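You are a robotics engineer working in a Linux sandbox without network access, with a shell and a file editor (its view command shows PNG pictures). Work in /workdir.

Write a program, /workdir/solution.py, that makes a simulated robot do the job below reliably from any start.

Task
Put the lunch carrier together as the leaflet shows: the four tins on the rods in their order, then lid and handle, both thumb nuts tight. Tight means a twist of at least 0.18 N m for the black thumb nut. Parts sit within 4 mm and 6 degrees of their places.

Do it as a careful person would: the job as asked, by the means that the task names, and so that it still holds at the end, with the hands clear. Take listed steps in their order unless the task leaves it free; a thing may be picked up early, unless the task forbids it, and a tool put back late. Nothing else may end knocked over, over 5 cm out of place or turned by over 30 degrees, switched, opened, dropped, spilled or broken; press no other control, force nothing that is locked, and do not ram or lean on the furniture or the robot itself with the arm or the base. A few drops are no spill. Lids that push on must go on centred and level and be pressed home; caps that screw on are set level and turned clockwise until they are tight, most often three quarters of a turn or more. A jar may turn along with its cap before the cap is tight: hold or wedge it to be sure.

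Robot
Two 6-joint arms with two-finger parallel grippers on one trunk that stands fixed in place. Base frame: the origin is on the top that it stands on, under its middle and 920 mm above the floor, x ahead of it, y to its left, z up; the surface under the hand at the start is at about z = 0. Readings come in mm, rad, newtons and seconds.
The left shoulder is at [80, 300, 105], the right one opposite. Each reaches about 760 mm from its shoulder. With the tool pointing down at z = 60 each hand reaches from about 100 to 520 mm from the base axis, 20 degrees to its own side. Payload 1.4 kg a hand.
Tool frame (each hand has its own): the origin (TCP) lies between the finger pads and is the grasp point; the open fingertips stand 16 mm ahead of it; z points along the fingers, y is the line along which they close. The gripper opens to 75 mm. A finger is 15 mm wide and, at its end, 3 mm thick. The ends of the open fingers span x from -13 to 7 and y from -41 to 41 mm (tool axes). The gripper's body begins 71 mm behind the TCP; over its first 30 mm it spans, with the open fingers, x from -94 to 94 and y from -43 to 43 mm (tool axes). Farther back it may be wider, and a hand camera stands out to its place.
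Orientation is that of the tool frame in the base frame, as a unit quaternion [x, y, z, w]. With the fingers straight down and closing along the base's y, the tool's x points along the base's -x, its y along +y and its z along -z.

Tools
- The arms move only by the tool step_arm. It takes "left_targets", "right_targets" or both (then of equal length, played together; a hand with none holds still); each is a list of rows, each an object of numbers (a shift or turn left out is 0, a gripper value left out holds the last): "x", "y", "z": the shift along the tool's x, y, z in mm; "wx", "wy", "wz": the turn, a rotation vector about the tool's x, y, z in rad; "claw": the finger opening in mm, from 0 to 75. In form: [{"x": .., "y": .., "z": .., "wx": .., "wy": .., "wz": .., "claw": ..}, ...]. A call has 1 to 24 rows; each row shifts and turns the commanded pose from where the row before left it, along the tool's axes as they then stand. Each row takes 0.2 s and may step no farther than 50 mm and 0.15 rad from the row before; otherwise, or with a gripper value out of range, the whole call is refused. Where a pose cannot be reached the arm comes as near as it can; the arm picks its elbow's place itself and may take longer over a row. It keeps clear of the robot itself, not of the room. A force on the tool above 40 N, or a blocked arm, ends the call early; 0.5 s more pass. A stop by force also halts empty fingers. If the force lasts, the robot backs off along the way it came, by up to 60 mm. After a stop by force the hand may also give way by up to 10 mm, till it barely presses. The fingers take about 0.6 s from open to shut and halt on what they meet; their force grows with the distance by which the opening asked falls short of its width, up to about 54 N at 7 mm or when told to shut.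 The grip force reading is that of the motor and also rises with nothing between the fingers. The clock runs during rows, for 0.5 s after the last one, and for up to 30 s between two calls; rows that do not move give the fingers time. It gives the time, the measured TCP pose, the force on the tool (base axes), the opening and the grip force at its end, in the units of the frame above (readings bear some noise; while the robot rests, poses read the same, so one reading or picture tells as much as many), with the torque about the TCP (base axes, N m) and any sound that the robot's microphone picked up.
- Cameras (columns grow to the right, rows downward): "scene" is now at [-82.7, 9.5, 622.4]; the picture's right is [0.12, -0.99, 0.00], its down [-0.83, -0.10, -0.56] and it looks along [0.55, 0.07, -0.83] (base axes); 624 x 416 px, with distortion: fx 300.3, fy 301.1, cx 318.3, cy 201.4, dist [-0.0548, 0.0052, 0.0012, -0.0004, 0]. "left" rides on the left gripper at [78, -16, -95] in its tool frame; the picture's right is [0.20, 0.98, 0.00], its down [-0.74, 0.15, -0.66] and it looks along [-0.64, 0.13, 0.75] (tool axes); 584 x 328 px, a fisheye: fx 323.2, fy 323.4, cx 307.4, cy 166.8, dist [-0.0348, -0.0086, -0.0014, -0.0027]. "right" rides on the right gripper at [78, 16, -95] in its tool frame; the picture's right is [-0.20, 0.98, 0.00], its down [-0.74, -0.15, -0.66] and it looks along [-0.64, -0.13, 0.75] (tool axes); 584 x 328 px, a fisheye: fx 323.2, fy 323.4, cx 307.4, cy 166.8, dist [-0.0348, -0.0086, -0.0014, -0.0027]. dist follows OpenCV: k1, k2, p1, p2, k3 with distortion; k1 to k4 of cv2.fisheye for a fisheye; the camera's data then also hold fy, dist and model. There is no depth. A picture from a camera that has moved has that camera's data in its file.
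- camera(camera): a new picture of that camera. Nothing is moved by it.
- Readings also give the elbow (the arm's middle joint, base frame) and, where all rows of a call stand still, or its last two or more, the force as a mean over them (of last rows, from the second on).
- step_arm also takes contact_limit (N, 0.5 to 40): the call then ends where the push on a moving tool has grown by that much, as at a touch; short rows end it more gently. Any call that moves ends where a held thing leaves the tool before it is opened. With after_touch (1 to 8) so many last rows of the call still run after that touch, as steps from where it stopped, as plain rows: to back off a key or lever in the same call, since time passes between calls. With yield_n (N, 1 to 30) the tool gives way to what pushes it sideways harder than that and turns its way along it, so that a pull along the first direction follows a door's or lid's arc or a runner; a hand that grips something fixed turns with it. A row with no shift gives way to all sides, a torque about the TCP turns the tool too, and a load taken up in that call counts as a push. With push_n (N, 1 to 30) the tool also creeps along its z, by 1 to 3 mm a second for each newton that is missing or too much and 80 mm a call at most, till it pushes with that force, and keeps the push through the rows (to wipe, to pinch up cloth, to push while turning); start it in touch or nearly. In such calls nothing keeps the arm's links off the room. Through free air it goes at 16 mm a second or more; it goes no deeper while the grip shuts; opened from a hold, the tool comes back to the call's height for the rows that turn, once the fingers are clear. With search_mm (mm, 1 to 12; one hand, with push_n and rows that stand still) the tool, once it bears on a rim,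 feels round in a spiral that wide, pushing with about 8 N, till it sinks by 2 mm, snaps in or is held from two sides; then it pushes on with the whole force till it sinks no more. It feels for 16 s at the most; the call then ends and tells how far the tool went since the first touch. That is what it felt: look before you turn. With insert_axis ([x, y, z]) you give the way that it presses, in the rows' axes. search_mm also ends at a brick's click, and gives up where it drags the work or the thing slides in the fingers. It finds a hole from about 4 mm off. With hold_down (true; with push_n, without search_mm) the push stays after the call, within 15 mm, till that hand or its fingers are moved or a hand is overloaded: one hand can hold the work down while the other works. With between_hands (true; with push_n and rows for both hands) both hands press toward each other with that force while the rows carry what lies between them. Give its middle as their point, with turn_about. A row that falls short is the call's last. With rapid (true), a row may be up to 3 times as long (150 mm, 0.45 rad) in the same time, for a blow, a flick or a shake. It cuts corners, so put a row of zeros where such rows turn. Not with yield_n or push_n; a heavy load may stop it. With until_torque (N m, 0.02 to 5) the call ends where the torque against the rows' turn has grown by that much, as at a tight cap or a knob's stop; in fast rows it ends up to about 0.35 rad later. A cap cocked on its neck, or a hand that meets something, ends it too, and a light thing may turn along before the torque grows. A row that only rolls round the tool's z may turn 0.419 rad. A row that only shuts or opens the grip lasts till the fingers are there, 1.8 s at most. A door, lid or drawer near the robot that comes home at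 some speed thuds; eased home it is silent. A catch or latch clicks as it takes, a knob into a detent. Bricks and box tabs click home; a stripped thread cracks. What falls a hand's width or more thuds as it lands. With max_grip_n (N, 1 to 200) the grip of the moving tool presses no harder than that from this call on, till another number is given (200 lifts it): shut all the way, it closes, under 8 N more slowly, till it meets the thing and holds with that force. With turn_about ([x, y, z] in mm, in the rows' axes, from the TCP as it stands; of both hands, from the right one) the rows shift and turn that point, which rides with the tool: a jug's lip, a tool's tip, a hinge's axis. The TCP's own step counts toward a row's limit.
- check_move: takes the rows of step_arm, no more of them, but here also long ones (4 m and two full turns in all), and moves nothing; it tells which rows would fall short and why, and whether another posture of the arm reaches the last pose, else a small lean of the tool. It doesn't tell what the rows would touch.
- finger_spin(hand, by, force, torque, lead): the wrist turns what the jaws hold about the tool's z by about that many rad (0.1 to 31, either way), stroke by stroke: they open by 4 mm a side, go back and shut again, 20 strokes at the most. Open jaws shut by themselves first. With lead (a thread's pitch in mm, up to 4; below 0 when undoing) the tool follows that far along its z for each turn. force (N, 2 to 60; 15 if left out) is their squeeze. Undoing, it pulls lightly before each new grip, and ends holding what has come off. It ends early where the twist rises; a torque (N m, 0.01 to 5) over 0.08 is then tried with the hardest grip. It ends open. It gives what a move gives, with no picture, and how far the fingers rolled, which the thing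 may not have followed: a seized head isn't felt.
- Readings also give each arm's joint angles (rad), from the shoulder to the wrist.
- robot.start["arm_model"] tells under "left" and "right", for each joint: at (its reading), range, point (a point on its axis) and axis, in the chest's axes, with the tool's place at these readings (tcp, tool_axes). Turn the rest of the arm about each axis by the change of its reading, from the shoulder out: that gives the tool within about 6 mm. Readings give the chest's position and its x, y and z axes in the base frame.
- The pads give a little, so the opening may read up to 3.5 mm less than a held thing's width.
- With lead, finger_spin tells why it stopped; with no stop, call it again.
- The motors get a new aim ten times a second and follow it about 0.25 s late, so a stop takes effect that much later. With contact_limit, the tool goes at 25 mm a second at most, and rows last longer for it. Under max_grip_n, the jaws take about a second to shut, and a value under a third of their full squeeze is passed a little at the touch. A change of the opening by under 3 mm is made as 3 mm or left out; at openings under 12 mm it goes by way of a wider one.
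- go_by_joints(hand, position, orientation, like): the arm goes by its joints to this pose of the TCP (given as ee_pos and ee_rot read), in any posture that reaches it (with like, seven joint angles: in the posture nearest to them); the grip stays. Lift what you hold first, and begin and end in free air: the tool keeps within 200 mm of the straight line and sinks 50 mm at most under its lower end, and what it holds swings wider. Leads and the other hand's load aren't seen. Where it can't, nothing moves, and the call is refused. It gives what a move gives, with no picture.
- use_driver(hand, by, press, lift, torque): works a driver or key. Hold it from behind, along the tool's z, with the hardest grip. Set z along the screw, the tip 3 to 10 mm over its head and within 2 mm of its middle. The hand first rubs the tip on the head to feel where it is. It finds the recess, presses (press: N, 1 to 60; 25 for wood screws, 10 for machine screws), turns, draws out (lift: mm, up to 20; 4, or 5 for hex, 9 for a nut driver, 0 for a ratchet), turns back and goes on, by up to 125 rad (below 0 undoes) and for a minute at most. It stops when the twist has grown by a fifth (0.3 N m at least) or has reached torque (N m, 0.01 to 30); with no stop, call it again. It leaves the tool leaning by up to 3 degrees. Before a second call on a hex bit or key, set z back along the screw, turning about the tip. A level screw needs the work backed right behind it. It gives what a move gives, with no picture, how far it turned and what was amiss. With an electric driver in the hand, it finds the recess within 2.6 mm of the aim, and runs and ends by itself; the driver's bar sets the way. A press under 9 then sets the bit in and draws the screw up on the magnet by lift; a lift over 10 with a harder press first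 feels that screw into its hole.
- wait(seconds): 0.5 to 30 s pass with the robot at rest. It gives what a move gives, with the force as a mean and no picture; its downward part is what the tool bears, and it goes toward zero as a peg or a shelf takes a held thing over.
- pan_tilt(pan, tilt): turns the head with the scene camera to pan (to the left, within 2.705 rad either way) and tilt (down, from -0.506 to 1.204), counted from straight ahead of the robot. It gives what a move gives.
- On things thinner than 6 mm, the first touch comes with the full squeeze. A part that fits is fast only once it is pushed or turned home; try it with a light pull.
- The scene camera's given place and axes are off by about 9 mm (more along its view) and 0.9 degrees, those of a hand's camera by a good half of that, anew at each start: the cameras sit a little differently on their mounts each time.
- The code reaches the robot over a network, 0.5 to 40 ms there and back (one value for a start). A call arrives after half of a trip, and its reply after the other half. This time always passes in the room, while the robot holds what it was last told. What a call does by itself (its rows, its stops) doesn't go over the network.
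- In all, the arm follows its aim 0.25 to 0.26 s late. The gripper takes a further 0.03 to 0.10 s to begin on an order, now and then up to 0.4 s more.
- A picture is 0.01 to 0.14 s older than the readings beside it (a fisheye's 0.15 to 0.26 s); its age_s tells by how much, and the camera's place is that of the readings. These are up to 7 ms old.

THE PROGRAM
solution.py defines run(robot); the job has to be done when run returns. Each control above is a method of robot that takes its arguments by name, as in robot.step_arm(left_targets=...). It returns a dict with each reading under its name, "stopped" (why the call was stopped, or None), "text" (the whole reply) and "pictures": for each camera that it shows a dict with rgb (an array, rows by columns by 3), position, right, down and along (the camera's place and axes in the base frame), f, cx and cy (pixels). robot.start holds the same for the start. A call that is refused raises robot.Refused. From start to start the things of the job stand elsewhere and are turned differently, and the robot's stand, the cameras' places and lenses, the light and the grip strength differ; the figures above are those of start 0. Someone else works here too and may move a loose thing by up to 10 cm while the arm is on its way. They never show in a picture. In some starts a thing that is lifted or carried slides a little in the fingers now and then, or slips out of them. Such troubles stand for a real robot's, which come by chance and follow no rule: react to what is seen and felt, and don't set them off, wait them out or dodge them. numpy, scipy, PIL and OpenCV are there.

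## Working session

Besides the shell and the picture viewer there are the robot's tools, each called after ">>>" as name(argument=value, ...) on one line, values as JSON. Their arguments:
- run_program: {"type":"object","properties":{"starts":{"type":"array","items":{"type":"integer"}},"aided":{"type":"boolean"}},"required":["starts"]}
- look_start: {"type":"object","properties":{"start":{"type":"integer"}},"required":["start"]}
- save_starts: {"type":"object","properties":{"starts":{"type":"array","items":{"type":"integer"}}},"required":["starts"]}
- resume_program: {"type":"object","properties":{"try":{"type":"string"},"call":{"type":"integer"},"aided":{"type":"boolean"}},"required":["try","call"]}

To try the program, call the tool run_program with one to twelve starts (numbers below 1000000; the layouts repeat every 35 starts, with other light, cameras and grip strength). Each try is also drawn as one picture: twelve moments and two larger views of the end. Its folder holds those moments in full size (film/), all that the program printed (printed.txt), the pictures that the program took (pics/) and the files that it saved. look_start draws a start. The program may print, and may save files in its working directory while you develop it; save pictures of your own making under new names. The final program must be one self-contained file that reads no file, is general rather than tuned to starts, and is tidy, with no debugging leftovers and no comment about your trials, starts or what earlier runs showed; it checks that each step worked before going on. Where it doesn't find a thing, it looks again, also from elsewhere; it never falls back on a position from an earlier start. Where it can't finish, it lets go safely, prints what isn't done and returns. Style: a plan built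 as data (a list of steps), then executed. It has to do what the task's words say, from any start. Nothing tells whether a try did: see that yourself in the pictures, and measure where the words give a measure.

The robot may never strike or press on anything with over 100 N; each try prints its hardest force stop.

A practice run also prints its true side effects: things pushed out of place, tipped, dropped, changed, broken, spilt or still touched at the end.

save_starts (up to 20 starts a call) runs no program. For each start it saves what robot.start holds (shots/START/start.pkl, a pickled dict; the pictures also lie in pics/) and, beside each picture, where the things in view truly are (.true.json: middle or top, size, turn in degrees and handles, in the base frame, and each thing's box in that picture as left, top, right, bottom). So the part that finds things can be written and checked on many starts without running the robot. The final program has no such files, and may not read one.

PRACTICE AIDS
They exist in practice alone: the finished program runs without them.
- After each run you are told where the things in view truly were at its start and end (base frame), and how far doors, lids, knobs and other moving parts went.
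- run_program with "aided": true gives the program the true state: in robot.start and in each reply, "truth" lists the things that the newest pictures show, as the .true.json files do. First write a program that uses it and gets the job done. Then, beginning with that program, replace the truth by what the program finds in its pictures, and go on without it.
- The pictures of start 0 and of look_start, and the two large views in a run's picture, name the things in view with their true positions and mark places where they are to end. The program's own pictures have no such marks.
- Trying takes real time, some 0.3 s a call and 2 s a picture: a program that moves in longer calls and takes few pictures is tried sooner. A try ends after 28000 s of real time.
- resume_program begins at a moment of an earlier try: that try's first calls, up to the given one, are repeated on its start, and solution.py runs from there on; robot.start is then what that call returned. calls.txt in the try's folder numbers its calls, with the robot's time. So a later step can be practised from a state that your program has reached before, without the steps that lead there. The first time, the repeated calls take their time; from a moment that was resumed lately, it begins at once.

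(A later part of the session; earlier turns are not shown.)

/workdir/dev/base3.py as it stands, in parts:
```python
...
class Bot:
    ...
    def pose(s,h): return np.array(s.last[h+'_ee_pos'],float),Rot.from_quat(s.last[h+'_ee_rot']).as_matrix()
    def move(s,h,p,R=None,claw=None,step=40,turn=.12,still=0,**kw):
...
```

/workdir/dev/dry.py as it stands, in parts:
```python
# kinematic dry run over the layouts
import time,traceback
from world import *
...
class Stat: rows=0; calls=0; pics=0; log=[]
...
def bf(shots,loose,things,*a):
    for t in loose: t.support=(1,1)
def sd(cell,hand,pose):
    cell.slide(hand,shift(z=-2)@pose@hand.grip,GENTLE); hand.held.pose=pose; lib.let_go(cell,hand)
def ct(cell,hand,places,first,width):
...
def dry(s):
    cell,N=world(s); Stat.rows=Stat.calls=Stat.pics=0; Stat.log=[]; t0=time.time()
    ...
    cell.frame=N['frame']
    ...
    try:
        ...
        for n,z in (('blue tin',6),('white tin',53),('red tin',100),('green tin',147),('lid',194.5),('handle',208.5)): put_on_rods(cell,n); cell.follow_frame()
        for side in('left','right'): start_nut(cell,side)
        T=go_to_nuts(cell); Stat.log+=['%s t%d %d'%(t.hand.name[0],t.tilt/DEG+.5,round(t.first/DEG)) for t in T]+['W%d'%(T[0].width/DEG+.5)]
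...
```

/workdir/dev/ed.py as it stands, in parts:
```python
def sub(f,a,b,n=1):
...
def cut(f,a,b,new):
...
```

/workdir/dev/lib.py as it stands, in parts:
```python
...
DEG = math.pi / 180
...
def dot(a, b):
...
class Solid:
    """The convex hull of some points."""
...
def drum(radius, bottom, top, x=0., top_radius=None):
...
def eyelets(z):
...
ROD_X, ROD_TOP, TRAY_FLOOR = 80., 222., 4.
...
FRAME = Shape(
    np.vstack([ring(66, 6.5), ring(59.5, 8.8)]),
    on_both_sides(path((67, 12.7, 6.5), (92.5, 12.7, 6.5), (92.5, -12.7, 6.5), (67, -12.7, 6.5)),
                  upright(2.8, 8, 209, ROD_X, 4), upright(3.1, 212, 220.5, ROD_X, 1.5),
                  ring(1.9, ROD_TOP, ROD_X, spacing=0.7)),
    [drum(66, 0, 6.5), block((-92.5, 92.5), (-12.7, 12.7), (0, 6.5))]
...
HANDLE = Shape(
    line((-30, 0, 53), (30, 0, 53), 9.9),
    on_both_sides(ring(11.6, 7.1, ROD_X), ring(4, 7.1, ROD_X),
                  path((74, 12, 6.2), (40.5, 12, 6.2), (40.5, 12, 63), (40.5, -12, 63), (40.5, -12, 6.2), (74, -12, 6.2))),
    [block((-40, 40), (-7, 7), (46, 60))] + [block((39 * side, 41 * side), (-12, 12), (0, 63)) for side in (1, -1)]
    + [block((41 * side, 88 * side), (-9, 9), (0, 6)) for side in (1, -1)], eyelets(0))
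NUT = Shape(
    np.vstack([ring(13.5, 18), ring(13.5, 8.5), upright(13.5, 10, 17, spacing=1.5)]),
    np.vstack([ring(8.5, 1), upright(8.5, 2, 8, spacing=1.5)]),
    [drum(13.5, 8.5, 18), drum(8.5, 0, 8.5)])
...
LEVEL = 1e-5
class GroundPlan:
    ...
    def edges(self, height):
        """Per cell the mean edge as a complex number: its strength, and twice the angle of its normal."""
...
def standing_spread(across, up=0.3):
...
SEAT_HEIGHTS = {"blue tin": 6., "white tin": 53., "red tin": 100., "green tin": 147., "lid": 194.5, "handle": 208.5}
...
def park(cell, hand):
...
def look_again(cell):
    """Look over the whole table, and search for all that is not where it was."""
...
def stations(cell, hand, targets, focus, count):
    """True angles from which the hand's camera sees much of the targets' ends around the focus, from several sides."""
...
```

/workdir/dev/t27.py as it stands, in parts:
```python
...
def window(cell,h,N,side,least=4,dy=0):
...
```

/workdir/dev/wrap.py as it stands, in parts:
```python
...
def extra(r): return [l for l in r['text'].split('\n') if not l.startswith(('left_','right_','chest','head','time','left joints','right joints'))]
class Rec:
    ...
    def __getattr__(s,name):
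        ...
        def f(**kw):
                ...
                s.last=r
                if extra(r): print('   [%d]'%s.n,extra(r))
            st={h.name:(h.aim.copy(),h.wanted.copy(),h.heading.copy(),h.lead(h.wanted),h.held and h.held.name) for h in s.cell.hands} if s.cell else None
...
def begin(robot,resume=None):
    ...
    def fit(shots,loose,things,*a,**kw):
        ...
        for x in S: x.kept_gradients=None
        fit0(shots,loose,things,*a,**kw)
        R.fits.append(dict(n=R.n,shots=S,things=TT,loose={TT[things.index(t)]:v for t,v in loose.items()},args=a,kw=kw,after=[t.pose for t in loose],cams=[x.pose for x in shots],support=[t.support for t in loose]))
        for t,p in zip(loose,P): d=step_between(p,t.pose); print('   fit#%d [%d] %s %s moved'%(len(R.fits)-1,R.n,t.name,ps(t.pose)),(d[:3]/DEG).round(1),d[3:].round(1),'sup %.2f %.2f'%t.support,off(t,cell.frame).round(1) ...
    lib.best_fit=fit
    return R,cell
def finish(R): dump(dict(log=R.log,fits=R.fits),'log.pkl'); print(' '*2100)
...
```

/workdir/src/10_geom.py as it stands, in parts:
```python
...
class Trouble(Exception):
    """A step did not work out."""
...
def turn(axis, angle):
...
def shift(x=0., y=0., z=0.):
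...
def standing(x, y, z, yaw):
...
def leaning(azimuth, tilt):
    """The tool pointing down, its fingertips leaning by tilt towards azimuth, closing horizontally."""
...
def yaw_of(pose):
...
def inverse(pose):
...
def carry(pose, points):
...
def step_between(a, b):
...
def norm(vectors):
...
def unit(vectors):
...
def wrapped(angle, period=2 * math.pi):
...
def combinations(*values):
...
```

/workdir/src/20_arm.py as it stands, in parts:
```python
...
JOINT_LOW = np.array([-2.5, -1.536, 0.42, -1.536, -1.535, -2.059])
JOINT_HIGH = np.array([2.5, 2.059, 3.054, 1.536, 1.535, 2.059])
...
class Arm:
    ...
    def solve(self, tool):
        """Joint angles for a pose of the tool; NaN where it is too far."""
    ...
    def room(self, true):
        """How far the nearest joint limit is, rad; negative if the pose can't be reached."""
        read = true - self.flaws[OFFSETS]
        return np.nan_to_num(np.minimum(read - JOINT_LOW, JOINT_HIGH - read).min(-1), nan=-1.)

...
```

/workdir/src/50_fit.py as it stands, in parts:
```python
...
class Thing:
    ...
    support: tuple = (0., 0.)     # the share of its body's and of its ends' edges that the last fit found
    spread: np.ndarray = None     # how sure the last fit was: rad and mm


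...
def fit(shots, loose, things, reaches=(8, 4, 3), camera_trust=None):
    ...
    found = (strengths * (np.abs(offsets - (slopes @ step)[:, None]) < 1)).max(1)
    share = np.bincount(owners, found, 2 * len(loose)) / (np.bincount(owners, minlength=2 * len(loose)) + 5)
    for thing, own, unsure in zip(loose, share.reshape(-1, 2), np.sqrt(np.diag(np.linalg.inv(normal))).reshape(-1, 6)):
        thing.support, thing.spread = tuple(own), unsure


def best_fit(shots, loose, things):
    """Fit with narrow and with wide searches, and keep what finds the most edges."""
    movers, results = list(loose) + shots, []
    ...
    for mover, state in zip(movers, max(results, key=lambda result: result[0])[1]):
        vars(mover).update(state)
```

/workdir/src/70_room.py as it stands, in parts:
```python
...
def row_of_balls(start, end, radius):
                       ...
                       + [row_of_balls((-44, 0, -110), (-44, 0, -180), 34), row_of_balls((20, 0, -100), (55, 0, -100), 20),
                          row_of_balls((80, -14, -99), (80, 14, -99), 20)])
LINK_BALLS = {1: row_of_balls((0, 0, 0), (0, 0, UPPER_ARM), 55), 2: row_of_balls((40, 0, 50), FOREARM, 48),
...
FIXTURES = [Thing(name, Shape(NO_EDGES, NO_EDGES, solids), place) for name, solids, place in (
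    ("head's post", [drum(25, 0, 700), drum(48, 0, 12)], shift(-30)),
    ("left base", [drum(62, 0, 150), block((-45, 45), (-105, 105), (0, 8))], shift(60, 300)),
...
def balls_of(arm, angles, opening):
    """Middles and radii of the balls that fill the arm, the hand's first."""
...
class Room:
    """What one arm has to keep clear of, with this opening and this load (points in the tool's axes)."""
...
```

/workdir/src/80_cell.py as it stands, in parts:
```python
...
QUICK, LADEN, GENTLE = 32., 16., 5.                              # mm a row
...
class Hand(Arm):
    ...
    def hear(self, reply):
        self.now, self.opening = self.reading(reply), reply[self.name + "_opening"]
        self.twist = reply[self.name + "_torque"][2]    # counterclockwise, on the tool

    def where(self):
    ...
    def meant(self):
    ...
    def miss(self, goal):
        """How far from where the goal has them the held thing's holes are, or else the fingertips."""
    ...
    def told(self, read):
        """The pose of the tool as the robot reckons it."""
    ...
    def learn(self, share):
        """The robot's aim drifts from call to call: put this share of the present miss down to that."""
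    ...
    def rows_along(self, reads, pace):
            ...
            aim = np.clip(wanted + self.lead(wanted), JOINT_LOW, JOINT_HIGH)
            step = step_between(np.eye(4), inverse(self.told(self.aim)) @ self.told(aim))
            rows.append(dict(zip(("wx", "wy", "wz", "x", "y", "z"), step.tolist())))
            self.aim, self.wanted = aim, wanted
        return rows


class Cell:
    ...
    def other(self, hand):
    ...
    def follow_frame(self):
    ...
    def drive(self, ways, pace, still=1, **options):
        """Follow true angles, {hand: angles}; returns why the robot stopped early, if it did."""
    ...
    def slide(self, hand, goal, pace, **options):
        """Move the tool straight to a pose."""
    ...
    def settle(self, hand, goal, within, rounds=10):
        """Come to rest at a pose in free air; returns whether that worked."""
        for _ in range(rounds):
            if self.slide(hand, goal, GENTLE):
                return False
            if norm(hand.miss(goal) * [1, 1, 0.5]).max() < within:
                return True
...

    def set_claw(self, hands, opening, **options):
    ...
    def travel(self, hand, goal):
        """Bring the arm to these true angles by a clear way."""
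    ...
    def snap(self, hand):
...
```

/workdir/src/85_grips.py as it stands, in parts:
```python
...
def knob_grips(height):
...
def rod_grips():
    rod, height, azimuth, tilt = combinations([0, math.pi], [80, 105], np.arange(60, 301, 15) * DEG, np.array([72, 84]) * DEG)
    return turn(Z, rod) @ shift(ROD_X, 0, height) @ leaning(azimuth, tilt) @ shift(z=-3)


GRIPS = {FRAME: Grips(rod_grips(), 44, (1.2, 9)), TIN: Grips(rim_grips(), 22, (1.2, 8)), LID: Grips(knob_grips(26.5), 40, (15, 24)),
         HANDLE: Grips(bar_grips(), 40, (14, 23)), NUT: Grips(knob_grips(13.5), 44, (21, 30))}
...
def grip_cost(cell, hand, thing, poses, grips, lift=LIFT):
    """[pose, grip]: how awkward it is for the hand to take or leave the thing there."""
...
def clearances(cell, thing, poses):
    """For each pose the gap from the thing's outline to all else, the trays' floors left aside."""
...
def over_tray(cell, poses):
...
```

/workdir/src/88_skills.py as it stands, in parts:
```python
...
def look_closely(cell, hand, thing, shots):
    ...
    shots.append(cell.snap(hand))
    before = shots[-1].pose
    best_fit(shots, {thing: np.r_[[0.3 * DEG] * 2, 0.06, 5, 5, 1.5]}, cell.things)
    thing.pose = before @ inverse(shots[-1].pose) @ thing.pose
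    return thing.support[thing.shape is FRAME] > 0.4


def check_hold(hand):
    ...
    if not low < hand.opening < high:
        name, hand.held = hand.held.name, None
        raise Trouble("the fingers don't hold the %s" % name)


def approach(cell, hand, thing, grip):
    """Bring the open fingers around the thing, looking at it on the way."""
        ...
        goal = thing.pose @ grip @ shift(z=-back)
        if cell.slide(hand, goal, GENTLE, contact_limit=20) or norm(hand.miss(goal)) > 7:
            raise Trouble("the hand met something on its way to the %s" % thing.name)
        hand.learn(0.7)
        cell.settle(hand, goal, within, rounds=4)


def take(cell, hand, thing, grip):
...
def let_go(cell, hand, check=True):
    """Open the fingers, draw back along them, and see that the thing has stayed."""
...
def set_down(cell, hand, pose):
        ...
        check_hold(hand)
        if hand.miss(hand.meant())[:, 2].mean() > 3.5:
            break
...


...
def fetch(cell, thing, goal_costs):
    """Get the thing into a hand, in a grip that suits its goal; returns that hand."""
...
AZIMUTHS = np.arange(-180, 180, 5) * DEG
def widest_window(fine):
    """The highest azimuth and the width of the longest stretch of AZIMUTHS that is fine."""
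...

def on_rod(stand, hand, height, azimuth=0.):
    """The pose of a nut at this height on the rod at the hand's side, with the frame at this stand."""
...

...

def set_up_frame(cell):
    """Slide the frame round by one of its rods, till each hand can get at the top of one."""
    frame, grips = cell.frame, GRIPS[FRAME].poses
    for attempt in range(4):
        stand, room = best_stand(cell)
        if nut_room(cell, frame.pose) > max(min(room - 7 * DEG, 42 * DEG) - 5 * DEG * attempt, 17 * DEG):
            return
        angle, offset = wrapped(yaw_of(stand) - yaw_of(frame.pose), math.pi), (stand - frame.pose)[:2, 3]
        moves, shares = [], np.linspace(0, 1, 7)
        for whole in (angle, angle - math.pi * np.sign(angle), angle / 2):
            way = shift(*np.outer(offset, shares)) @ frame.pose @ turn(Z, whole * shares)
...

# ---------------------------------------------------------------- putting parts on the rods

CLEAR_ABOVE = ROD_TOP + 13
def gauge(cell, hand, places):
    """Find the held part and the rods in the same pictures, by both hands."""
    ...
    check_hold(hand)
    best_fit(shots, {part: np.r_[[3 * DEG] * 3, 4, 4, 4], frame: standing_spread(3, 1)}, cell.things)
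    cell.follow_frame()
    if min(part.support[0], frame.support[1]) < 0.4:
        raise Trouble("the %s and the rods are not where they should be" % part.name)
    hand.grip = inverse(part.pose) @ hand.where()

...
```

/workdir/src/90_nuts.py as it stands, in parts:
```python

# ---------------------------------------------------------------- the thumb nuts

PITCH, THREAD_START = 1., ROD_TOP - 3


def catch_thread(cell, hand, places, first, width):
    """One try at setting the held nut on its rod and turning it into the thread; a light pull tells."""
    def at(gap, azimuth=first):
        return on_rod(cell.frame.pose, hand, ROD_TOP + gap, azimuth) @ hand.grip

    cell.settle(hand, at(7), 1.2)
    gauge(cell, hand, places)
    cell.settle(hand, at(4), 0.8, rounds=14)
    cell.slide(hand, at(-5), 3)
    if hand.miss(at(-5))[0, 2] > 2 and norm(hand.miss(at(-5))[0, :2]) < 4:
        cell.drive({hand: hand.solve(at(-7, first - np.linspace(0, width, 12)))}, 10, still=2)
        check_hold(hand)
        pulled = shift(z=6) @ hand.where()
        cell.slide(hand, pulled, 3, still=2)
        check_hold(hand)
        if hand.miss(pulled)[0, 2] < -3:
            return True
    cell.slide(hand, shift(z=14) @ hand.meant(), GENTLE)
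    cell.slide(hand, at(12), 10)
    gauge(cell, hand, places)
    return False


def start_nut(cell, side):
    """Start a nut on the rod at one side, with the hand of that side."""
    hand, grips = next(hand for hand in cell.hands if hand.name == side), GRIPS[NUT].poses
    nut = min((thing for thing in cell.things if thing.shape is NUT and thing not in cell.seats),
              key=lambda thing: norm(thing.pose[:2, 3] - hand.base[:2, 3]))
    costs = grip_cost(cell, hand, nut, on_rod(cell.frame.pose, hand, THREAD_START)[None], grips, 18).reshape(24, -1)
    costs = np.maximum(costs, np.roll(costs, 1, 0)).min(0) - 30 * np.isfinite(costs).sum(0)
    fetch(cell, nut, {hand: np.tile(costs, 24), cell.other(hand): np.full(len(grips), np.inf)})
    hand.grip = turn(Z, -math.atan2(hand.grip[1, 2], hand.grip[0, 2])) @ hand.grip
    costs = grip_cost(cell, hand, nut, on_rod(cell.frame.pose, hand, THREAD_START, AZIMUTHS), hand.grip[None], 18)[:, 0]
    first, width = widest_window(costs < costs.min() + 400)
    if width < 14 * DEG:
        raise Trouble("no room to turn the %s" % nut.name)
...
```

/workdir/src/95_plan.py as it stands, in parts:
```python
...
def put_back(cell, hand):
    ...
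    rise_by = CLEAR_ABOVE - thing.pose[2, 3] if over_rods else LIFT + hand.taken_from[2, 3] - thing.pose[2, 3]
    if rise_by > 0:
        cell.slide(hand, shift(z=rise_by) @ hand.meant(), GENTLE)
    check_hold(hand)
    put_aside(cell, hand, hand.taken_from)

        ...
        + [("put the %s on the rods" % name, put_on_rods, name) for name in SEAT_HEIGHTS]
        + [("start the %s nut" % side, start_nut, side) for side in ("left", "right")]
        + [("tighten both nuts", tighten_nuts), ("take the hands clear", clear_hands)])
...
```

```bash
cd /workdir; PYTHONPATH=dev python3 - <<'E'
from ed import *
# fixtures, camera
sub('src/70_room.py','("head\'s post", [drum(25, 0, 700), drum(48, 0, 12)], shift(-30)),',
 '("trunk", [drum(60, 0, 130, 8), Solid(np.vstack([drum(32, 120, 130, 8).points, drum(40, 600, 700, -70).points]))], shift()),')
sub('src/70_room.py','row_of_balls((80, -14, -99), (80, 14, -99), 20)','row_of_balls((84, -15, -102), (84, 15, -102), 22)')
sub('src/20_arm.py','''np.minimum(read - JOINT_LOW, JOINT_HIGH - read)''','''np.minimum((read - JOINT_LOW) * [1, 1, 0.4, 1, 1, 1], JOINT_HIGH - read)''')
sub('src/20_arm.py','''"""How far the nearest joint limit is, rad; negative if the pose can't be reached."""''','''"""How far the nearest joint limit is, rad, a stretched elbow counting more; negative if out of reach."""''')
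# support
sub('src/50_fit.py','''    spread: np.ndarray = None     # how sure the last fit was: rad and mm
''','''    seen: float = 0.              # the same for all its edges together
''')
sub('src/50_fit.py','''    share = np.bincount(owners, found, 2 * len(loose)) / (np.bincount(owners, minlength=2 * len(loose)) + 5)
    for thing, own, unsure in zip(loose, share.reshape(-1, 2), np.sqrt(np.diag(np.linalg.inv(normal))).reshape(-1, 6)):
        thing.support, thing.spread = tuple(own), unsure
''','''    hits, counts = np.bincount(owners, found, 2 * len(loose)), np.bincount(owners, minlength=2 * len(loose)) + 5
    for thing, own_hits, own_counts in zip(loose, hits.reshape(-1, 2), counts.reshape(-1, 2)):
        thing.support, thing.seen = tuple(own_hits / own_counts), own_hits.sum() / own_counts.sum()
''')
sub('src/50_fit.py','''and keep what finds the most edges."""''','''and keep what finds the most edges; returns whether all is there."""''')
sub('src/50_fit.py','''        vars(mover).update(state)
''','''        vars(mover).update(state)
    return all(thing.seen > 0.28 + 0.008 * min(norm((thing.pose - pose)[:3, 3]), 12) for thing, pose in zip(loose, start))
''')
sub('src/88_skills.py','''    before = shots[-1].pose
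    best_fit(shots, {thing: np.r_[[0.3 * DEG] * 2, 0.06, 5, 5, 1.5]}, cell.things)
    thing.pose = before @ inverse(shots[-1].pose) @ thing.pose
    return thing.support[thing.shape is FRAME] > 0.4
''','''    camera, before = shots[-1].pose, thing.pose
    found = best_fit(shots, {thing: np.r_[[0.3 * DEG] * 2, 0.06, 5, 5, 1.5]}, cell.things)
    thing.pose = camera @ inverse(shots[-1].pose) @ thing.pose if found else before
    return found
''')
sub('src/88_skills.py','''    best_fit(shots, {part: np.r_[[3 * DEG] * 3, 4, 4, 4], frame: standing_spread(3, 1)}, cell.things)
    cell.follow_frame()
    if min(part.support[0], frame.support[1]) < 0.4:
        raise Trouble("the %s and the rods are not where they should be" % part.name)
''','''    before = part.pose, frame.pose
    if not best_fit(shots, {part: np.r_[[3 * DEG] * 3, 4, 4, 4], frame: standing_spread(3, 1)}, cell.things):
        part.pose, frame.pose = before
        raise Trouble("the %s and the rods are not where they should be" % part.name)
    cell.follow_frame()
''')
sub('src/88_skills.py','''        name, hand.held = hand.held.name, None
        raise Trouble("the fingers don't hold the %s" % name)''','''        thing, hand.held = hand.held, None
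        thing.pose = standing(*thing.pose[:2, 3], hand.taken_from[2, 3], yaw_of(thing.pose))
        raise Trouble("the fingers don't hold the %s" % thing.name)''')
sub('src/88_skills.py','''        if cell.slide(hand, goal, GENTLE, contact_limit=20) or norm(hand.miss(goal)) > 7:
            raise Trouble("the hand met something on its way to the %s" % thing.name)
        hand.learn(0.7)
        cell.settle(hand, goal, within, rounds=4)
''','''        blocked = cell.slide(hand, goal, GENTLE, contact_limit=20) or norm(hand.miss(goal)) > 7 or hand.pressed()
        if not blocked:
            hand.learn(0.7)
            cell.settle(hand, goal, within, rounds=4)
        if blocked or norm(hand.miss(goal)) > 4:
            raise Trouble("the hand met something on its way to the %s" % thing.name)
''')
sub('src/88_skills.py','''        if hand.miss(hand.meant())[:, 2].mean() > 3.5:''','''        if hand.miss(hand.meant())[:, 2].mean() > 3.5 or hand.pressed():''')
sub('src/80_cell.py','''        self.twist = reply[self.name + "_torque"][2]    # counterclockwise, on the tool
''','''        self.force, self.torque = np.array(reply[self.name + "_force"]), np.array(reply[self.name + "_torque"])

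    def pressed(self):
        """Whether something bears on the hand from below harder than the joints' friction can feign."""
        return self.force[2] > 16
''')
sub('src/80_cell.py','''            step = step_between(np.eye(4), inverse(self.told(self.aim)) @ self.told(aim))
            rows.append(dict(zip(("wx", "wy", "wz", "x", "y", "z"), step.tolist())))
            self.aim, self.wanted = aim, wanted
''','''            size = step_between(self.told(self.aim), self.told(aim))
            poses = self.told(np.linspace(self.aim, aim, 2 + int(max(norm(size[:3]) / 0.14, norm(size[3:]) / 46))))
            for step in inverse(poses[:-1]) @ poses[1:]:
                rows.append(dict(zip(("wx", "wy", "wz", "x", "y", "z"), step_between(np.eye(4), step).tolist())))
            self.aim, self.wanted = aim, wanted
''')
sub('src/80_cell.py','''            if self.slide(hand, goal, GENTLE):
                return False
''','''            if self.slide(hand, goal, GENTLE) or hand.pressed():
                return False
''')
sub('dev/wrap.py','        fit0(shots,loose,things,*a,**kw)\n','        ok=fit0(shots,loose,things,*a,**kw)\n')
sub('dev/wrap.py',"'sup %.2f %.2f'%t.support,","'sup %.2f %.2f %.2f'%(*t.support,t.seen),'' if ok else 'NO',")
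sub('dev/wrap.py',"    lib.best_fit=fit\n","        return ok\n    lib.best_fit=fit\n")
sub('dev/wrap.py',"if extra(r): print","if [l for l in extra(r) if not l.startswith('stops so far')]: print")
sub('dev/dry.py',"t.support=(1,1)\n","t.support=(1,1)\n    return True\n")
# frame
sub('src/85_grips.py',"[80, 105], np.arange(60, 301, 15) * DEG, np.array([72, 84]) * DEG)","[70, 100], np.arange(45, 316, 15) * DEG, np.array([60, 72, 84]) * DEG)")
cut('src/88_skills.py','def on_rod','# ---------------------------------------------------------------- putting parts','''def on_rod(stand, side, height, azimuth=0.):
    """The pose of a nut at this height on the left (-1) or right (1) rod, with the frame at this stand."""
    rod = -side * np.sign(stand[1, 0]) * ROD_X
    return shift(*carry(stand, [[rod, 0, height]])[0]) @ turn(Z, azimuth)


def turning_grip(azimuth, tilt):
    return shift(z=15) @ leaning(azimuth, tilt) @ shift(z=-4)


def nut_room(cell, stand):
    """With the frame at this stand, how far the nuts can be turned in one go, at their start and later; the least."""
    handle, widths = Thing("handle", HANDLE, stand @ shift(z=SEAT_HEIGHTS["handle"])), []

    def width(hand, side, grip):
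        tools = on_rod(stand, side, ROD_TOP, AZIMUTHS) @ grip
        steps = np.stack([shift(z=-8) @ tools, shift(z=15) @ tools @ shift(z=-30)], 1)
        return widest_window(np.isfinite(Room(hand, GRIPS[NUT].opening, [handle]).cost(steps, 4)))[1]

    for hand in cell.hands:
        widths.append(max(width(hand, hand.side, turning_grip(0, tilt * DEG)) for tilt in (55, 80)) - 15 * DEG)
        widths.append(max(width(each, hand.side, knob_grips(13.5)[2]) for each in cell.hands))
    return min(*widths, 65 * DEG)


def best_stand(cell):
    """The free pose near the frame's own that leaves the most room for the nuts, and that room."""
    x, y, yaw = combinations(np.arange(300, 400, 22), np.arange(-150, 151, 15) + cell.frame.pose[1, 3], np.array([85, 100]) * DEG)
    stands = standing(x, y, 0, yaw)
    gaps = clearances(cell, cell.frame, stands) * ~over_tray(cell, stands)
    free = np.flatnonzero(gaps >= min(22, gaps.max() - 4))
    rooms = np.array([nut_room(cell, stands[k]) for k in free])
    best = np.argmax(rooms / DEG + 0.2 * gaps[free] - 0.03 * norm((stands[free] - cell.frame.pose)[:, :2, 3]))
    return stands[free[best]], rooms[best]


def dragged(pose, rod, target):
    """The frame's poses while one rod (x in its axes) is led straight to a target, and the other trails."""
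    (lead, trail), poses = carry(pose, [[rod, 0, 0], [-rod, 0, 0]])[:, :2], []
    for lead in np.linspace(lead, target, 25):
        along = unit(lead - trail)
        trail = lead - 2 * ROD_X * along
        poses.append(standing(*(lead + trail) / 2, pose[2, 3], math.atan2(*(along * rod)[::-1])))
    return np.array(poses[::4])


def set_up_frame(cell):
    """Slide the frame by its rods, one at a time, till the hands will have room to turn both nuts."""
    frame, grips, stand = cell.frame, GRIPS[FRAME].poses, None
    for attempt in range(5):
        room = nut_room(cell, frame.pose)
        if room > 47 * DEG:
            return
        stand, best_room = stand or best_stand(cell)
        if room > best_room - (7 + 4 * attempt) * DEG:
            break
        moves = []
        for target in (stand, stand @ turn(Z, math.pi)):
            for rod in (ROD_X, -ROD_X):
                way = dragged(frame.pose, rod, carry(target, [[rod, 0, 0]])[0, :2])
                left = norm(carry(way[-1], FRAME_RODS) - carry(target, FRAME_RODS)).sum()
                bumps = np.maximum(4 - clearances(cell, frame, way[1:]).min(), 0)
                own = grips[grips[:, 0, 3] * rod > 0]
                for hand in cell.hands if norm(way[-1] - way[0]).max() > 8 else []:
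                    costs = grip_cost(cell, hand, frame, way, own, 1).max(0) + 15 * left + 100 * bumps
                    moves.append((costs.min(), hand, own[costs.argmin()], way))
        cost, hand, grip, way = min(moves, key=lambda move: move[0], default=[np.inf] * 4)
        if not np.isfinite(cost):
            break
        take(cell, hand, frame, grip)
        stopped = cell.drive({hand: hand.solve(way @ inverse(way[0]) @ hand.meant())}, 10, still=2)
        if stopped:
            raise Trouble("the frame doesn't slide: " + stopped)
        let_go(cell, hand, check=False)
        look_again(cell)
        stand = stand, best_room
    if nut_room(cell, frame.pose) < 12 * DEG:
        raise Trouble("the frame can't be stood so that both rods are in reach")


''')
sub('src/88_skills.py','''    frame, grips, stand = cell.frame, GRIPS[FRAME].poses, None
    for attempt in range(5):
        room = nut_room(cell, frame.pose)
        if room > 47 * DEG:
            return
        stand, best_room = stand or best_stand(cell)
        if room > best_room - (7 + 4 * attempt) * DEG:
            break
''','''    frame, grips = cell.frame, GRIPS[FRAME].poses
    if nut_room(cell, frame.pose) > 47 * DEG:
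        return
    stand, best_room = best_stand(cell)
    for attempt in range(5):
        if nut_room(cell, frame.pose) > min(best_room - 7 * DEG, 47 * DEG) - 3 * DEG * attempt:
            break
''')
sub('src/88_skills.py','        stand = stand, best_room\n','')
sub('src/88_skills.py','norm(carry(way[-1], FRAME_RODS) - carry(target, FRAME_RODS)).sum()','norm(carry(way[-1] - target, eyelets(0))).sum()')
open('/workdir/src/90_nuts.py','w').write('''

# ---------------------------------------------------------------- the thumb nuts

PITCH, THREAD_START = 1., ROD_TOP - 3
LEFT, RIGHT = -1, 1


def nut_on(cell, side):
    """The nut that is on this rod, if any."""
    place = on_rod(cell.frame.pose, side, THREAD_START)
    return next((part for part in cell.seats if part.shape is NUT and norm((part.pose - place)[:2, 3]) < ROD_X), None)


def note_nut_on_rod(cell, nut):
    side = min((LEFT, RIGHT), key=lambda side: norm((on_rod(cell.frame.pose, side, 0) - nut.pose)[:2, 3]))
    nut.pose = on_rod(cell.frame.pose, side, THREAD_START)
    cell.seats[nut] = inverse(cell.frame.pose) @ nut.pose


def stays_down(cell, hand, pull):
    """Lift the held thing by so many mm; if it doesn't follow, take the pull back and return True."""
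    goal = shift(z=pull) @ hand.where()
    cell.slide(hand, goal, 3, still=2)
    check_hold(hand)
    if hand.miss(goal)[:, 2].min() > -0.54 * pull:
        return False
    cell.slide(hand, shift(z=-1.5) @ hand.where(), GENTLE)
    return True


def catch_thread(cell, hand, side, places, first, width, aside):
    """One try at setting the held nut on its rod, so many mm aside, and turning it into the thread."""
    def at(gap, azimuth=first):
        return shift(*aside) @ on_rod(cell.frame.pose, side, ROD_TOP, azimuth) @ shift(z=gap) @ hand.grip

    cell.settle(hand, at(7), 1.2)
    gauge(cell, hand, places)
    cell.settle(hand, at(3.5), 0.8, rounds=12)
    cell.slide(hand, at(-5), 3)
    cell.drive({hand: hand.solve(at(np.linspace(-5, -6.5, 12), first - np.linspace(0, width, 12)))}, 13, still=2)
    check_hold(hand)
    if stays_down(cell, hand, 8) or stays_down(cell, hand, 9):
        return True
    cell.drive({hand: hand.solve(at(12, first - np.linspace(width, 0, 12)))}, LADEN)
    return False


def start_nut(cell, side):
    """Start a nut on the left or right rod."""
    if nut_on(cell, side):
        return
    grips, place, goal_costs = GRIPS[NUT].poses, on_rod(cell.frame.pose, side, THREAD_START), {}
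    nut = max((thing for thing in cell.things if thing.shape is NUT and thing not in cell.seats),
              key=lambda thing: thing.pose[1, 3])
    for hand in cell.hands:
        costs = grip_cost(cell, hand, nut, place[None], grips, 18).reshape(24, -1)
        by_width = np.maximum.accumulate([np.roll(costs, k, 0) for k in range(4)]).min(1)[1:]
        goal_costs[hand] = np.tile(np.minimum(by_width, by_width[0] + 900).mean(0), 24)
    hand = fetch(cell, nut, goal_costs)
    hand.grip = turn(Z, -math.atan2(hand.grip[1, 2], hand.grip[0, 2])) @ hand.grip
    costs = grip_cost(cell, hand, nut, place @ turn(Z, AZIMUTHS), hand.grip[None], 18)[:, 0]
    first, width = widest_window(costs < costs.min() + 500)
    if width < 14 * DEG:
        raise Trouble("no room to turn the %s" % nut.name)
    first, width = first - max(0, width - 45 * DEG) / 2, min(width, 45 * DEG)
    above = on_rod(cell.frame.pose, side, CLEAR_ABOVE + 3, first) @ hand.grip
    cell.travel(hand, hand.solve(above))
    check_hold(hand)
    cell.settle(hand, above, 2.5, rounds=4)
    places = stations(cell, cell.other(hand), [nut, cell.frame], place[:3, 3] + [0, 0, 9], 3)
    gauge(cell, hand, places)
    asides = [(0, 0)] + [(1.4 * math.cos(2.4 * k), 1.4 * math.sin(2.4 * k)) for k in range(9)]
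    if not any(catch_thread(cell, hand, side, places, first, width, aside) for aside in asides):
        raise Trouble("the %s doesn't take the thread" % nut.name)
    note_nut_on_rod(cell, nut)
    let_go(cell, hand, check=False)


class Turner:
    """One hand at the nut on its side, with the lean and the range of azimuths in which it has the longest strokes."""

    def __init__(self, cell, hand, other=None):
        self.hand, self.nut = hand, nut_on(cell, hand.side)
        self.nut.pose = self.home = shift(*self.nut.pose[:3, 3])
        room = Room(hand, GRIPS[NUT].opening, [thing for thing in cell.things if thing is not self.nut],
                    other_arm=other and other.sweep())
        windows = []
        for tilt in np.arange(45, 86, 10) * DEG:
            heights = on_rod(cell.frame.pose, hand.side, THREAD_START) @ shift(z=[0, -5 * PITCH])
            fine = np.isfinite(room.cost(heights @ turning_grip(AZIMUTHS, tilt)[:, None], least=3))
            windows.append((*widest_window(fine), tilt))
        self.first, self.width, self.tilt = max(windows, key=lambda window: min(window[1], 110 * DEG) + 0.3 * window[2])
        self.beyond = 0.    # how far beyond its proper place between the fingers the nut lies

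    def grip(self, turned):
        """The tool in the nut's axes, so far clockwise from the beginning of a stroke."""
        return turn(Z, self.first - turned) @ shift(-self.beyond) @ turning_grip(0, self.tilt)

    def sweep(self):
        tools = self.home @ self.grip(np.linspace(0, self.width, 4))
        middles, radii = balls_of(self.hand, self.hand.solve(tools), GRIPS[NUT].opening)
        return middles.reshape(-1, 3), np.tile(radii, 4)

    def narrow(self, width):
        self.first, self.width = self.first - (self.width - width) / 2, width

    def turned(self, tool):
        return self.first - math.atan2(tool[1, 2], tool[0, 2])

    def way(self, end, pull):
        """True angles for going on to this turn; the nut is drawn towards its home by up to so many mm."""
        homeward = (self.home - self.nut.pose)[:2, 3]
        middle = shift(*homeward * min(1, pull / (norm(homeward) + 1e-6))) @ self.nut.pose
        return self.hand.solve(middle @ self.grip(np.linspace(self.turned(self.hand.meant()), end, 12)))

    def look(self, cell):
        """See where the nut lies between the open fingers."""
        shot, before, tool = cell.snap(self.hand), self.nut.pose, self.hand.where()
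        camera = shot.pose
        found = best_fit([shot], {self.nut: np.r_[[LEVEL] * 3, 3, 3, 0.7]}, cell.things)
        seen = camera @ inverse(shot.pose) @ self.nut.pose
        self.nut.pose = shift(*seen[:2, 3], before[2, 3]) if found and norm((seen - before)[:2, 3]) < 8 else before
        proper = tool @ inverse(turning_grip(0, self.tilt))
        self.beyond = dot((self.nut.pose - proper)[:2, 3], unit(proper[:2, 0]))

    def follow(self, turned):
        """The shut fingers have turned the nut by so much: it is where they are, and lower on its rod."""
        tool = self.hand.where()
        self.nut.pose = shift(*(tool @ inverse(self.grip(self.turned(tool))))[:2, 3],
                              self.nut.pose[2, 3] - PITCH * turned / (2 * math.pi))

    def twist(self):
        """How hard the nut resists, as read: the friction of the joints is part of it."""
        lever = (self.hand.where() - self.nut.pose)[:3, 3] / 1000
        return (self.hand.torque + np.cross(lever, self.hand.force))[2]


def go_to_nuts(cell):
    """Bring the open fingers of each hand around its nut, ready for strokes of the same length."""
    cramped, roomy = sorted((Turner(cell, hand) for hand in cell.hands), key=lambda turner: turner.width)
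    cramped.narrow(min(cramped.width - 5 * DEG, 100 * DEG))
    turners = [cramped, Turner(cell, roomy.hand, cramped)]
    width = min(turner.width for turner in turners)
    if width < 20 * DEG:
        raise Trouble("no room to turn the nuts")
    for hand in cell.hands:
        park(cell, hand)
    for turner in turners:
        turner.narrow(width)
        approach(cell, turner.hand, turner.nut, turner.grip(width / 2))
        turner.nut.pose = turner.home = shift(*turner.nut.pose[:3, 3])
    return turners


def swing(cell, turners, ends, pace, pull=0., **options):
    return cell.drive({turner.hand: turner.way(end, pull) for turner, end in zip(turners, ends)}, pace, **options)


def follow_nuts(cell, turners):
    """The carrier stands where its nuts are."""
    left, right = (turner.nut.pose[:2, 3] for turner in sorted(turners, key=lambda turner: turner.hand.side))
    yaw = yaw_of(cell.frame.pose)
    cell.frame.pose = standing(*(left + right) / 2, cell.frame.pose[2, 3],
                               yaw + wrapped(math.atan2(*(left - right)[::-1]) - yaw, math.pi))
    cell.seats.update({turner.nut: inverse(cell.frame.pose) @ turner.nut.pose for turner in turners})
    cell.follow_frame()


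def regrip(cell, turners, squeeze):
    """With open fingers back to the beginning of a stroke, and shut them on the nuts."""
    for turner in turners:
        turner.beyond = 0.
    swing(cell, turners, [0, 0], 26, still=2)
    for turner in turners:
        turner.hand.learn(0.3)
        turner.look(cell)
    cell.set_claw(cell.hands, 0, max_grip_n=squeeze)
    low, high = GRIPS[NUT].width
    if not all(low < hand.opening < high for hand in cell.hands):
        raise Trouble("a hand has missed its nut")
    for turner in turners:
        turner.follow(0)


def tighten_nuts(cell):
    pass
''')
sub('src/95_plan.py','''    if rise_by > 0:
        cell.slide(hand, shift(z=rise_by) @ hand.meant(), GENTLE)
    check_hold(hand)
''','''    if over_rods and thing.shape is NUT and stays_down(cell, hand, 9):
        note_nut_on_rod(cell, thing)
        return let_go(cell, hand, check=False)
    goal = shift(z=max(rise_by, 0)) @ hand.meant()
    for share in np.linspace(1, 0, 2 + int(max(rise_by, 0) // 30))[1:]:
        cell.slide(hand, shift(z=-share * max(rise_by, 0)) @ goal, GENTLE)
        check_hold(hand)
        if hand.miss(hand.meant())[:, 2].min() < -14:
            return let_go(cell, hand, check=False)
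''')
sub('src/95_plan.py','''[("start the %s nut" % side, start_nut, side) for side in ("left", "right")]''','''[("start the left nut", start_nut, LEFT), ("start the right nut", start_nut, RIGHT)]''')
cut('dev/dry.py','def ct(','pa=lib',"""def ct(cell,hand,side,places,first,width,aside):
    Stat.log.append('w%d'%(width/DEG+.5))
    at=lambda gap,az=first: on_rod(cell.frame.pose,side,ROD_TOP+gap,az)@hand.grip
    cell.slide(hand,at(-3),3); cell.drive({hand:hand.solve(at(-3,first-np.linspace(0,width,12)))},10); return True
""")
sub('dev/dry.py',"for side in('left','right')","for side in(-1,1)")
sub('dev/dry.py',"        set_up_frame(cell)\n","        Stat.log.append('R%d'%round(nut_room(cell,cell.frame.pose)/DEG)); set_up_frame(cell); Stat.log.append('R%d y%d'%(round(nut_room(cell,cell.frame.pose)/DEG),yaw_of(cell.frame.pose)/DEG%180))\n        if os.environ.get('ONLY'): raise Trouble('')\n")
sub('dev/dry.py',"import time,","import os,time,")
E
python3 dev/build.py; export OMP_NUM_THREADS=1; (ONLY=1 python3 dev/dry.py $(seq 0 17) > /tmp/d1 2>&1 & ONLY=1 python3 dev/dry.py $(seq 18 34) >/tmp/d2 2>&1; wait); cat /tmp/d1 /tmp/d2 | sed -e 's/FAIL *|//' | cut -c1-150
```

```text
0 [337 188] R-5 fr:l FAIL the frame can't be stood so that both rods are in reach set_up_frame | 26s robot 4 pics 8s cpu
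1 [359 202] R-5 FAIL the frame can't be stood so that both rods are in reach set_up_frame | 0s robot 2 pics 0s cpu
2 [388  57] R35 fr:l R45 y84  29s robot 4 pics 7s cpu
3 [387  72] R-5 fr:l fr:l R40 y84  58s robot 6 pics 6s cpu
4 [389 129] R-5 fr:l fr:l R20 y100  62s robot 6 pics 7s cpu
5 [386  64] R-5 fr:l fr:l R45 y83  61s robot 6 pics 5s cpu
6 [390  72] R-5 fr:l fr:l R40 y86  62s robot 6 pics 8s cpu
7 [365 177] R-5 fr:l fr:l FAIL the frame can't be stood so that both rods are in reach set_up_frame | 54s robot 6 pics 7s cpu
8 [322 233] R-5 fr:l FAIL the frame can't be stood so that both rods are in reach set_up_frame | 30s robot 4 pics 6s cpu
9 [395 152] R15 R15 y70  0s robot 2 pics 0s cpu
10 [369 234] R-5 fr:l FAIL the frame can't be stood so that both rods are in reach set_up_frame | 26s robot 4 pics 13s cpu
11 [396  92] R30 R30 y88  0s robot 2 pics 0s cpu
12 [362 105] R-5 fr:l fr:l R20 y97  63s robot 6 pics 7s cpu
13 [389  64] R-5 fr:l fr:l R45 y86  63s robot 6 pics 9s cpu
14 [388  53] R10 fr:l fr:l R45 y85  59s robot 6 pics 12s cpu
15 [388  59] R-10 fr:r fr:l R45 y84  59s robot 6 pics 6s cpu
16 [387  59] R35 fr:r R45 y85  27s robot 4 pics 3s cpu
17 [321 111] R-5 fr:l fr:l fr:l fr:l fr:l FAIL the frame can't be stood so that both rods are in reach set_up_frame | 170s robot 12 pics 22s cpu
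18 [366  27] R25 fr:l fr:l R50 y84  61s robot 6 pics 12s cpu
19 [325 310] R-20 fr:l fr:l fr:l fr:l fr:l FAIL the frame can't be stood so that both rods are in reach set_up_frame | 163s robot 12 pics 32s cpu
20 [301 284] R-20 fr:l fr:l fr:l fr:l fr:l FAIL the frame can't be stood so that both rods are in reach set_up_frame | 160s robot 12 pics 31s cpu
21 [389  58] R-5 fr:l fr:l R45 y85  64s robot 6 pics 9s cpu
22 [391 139] R-5 fr:l fr:l R25 y82  64s robot 6 pics 5s cpu
23 [366  32] R30 fr:r fr:l R50 y84  56s robot 6 pics 8s cpu
24 [432 107] R20 R20 y92  0s robot 2 pics 0s cpu
25 [386 101] R-5 fr:l fr:l R20 y98  60s robot 6 pics 7s cpu
26 [379  57] R30 fr:l R40 y78  27s robot 4 pics 5s cpu
27 [386 110] R-5 fr:l fr:l R25 y83  61s robot 6 pics 7s cpu
28 [389 107] R-5 fr:l fr:l R25 y100  62s robot 6 pics 8s cpu
29 [381 161] R-5 fr:l R20 y79  32s robot 4 pics 4s cpu
30 [389  66] R20 fr:l R45 y86  26s robot 4 pics 8s cpu
31 [391 105] R-5 fr:l R25 y102  27s robot 4 pics 6s cpu
32 [367  31] R-5 fr:l fr:l R50 y85  63s robot 6 pics 8s cpu
33 [389 105] R-5 fr:l fr:l R25 y100  58s robot 6 pics 10s cpu
34 [376 232] R-5 fr:l FAIL the frame can't be stood so that both rods are in reach set_up_frame | 26s robot 4 pics 8s cpu
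```

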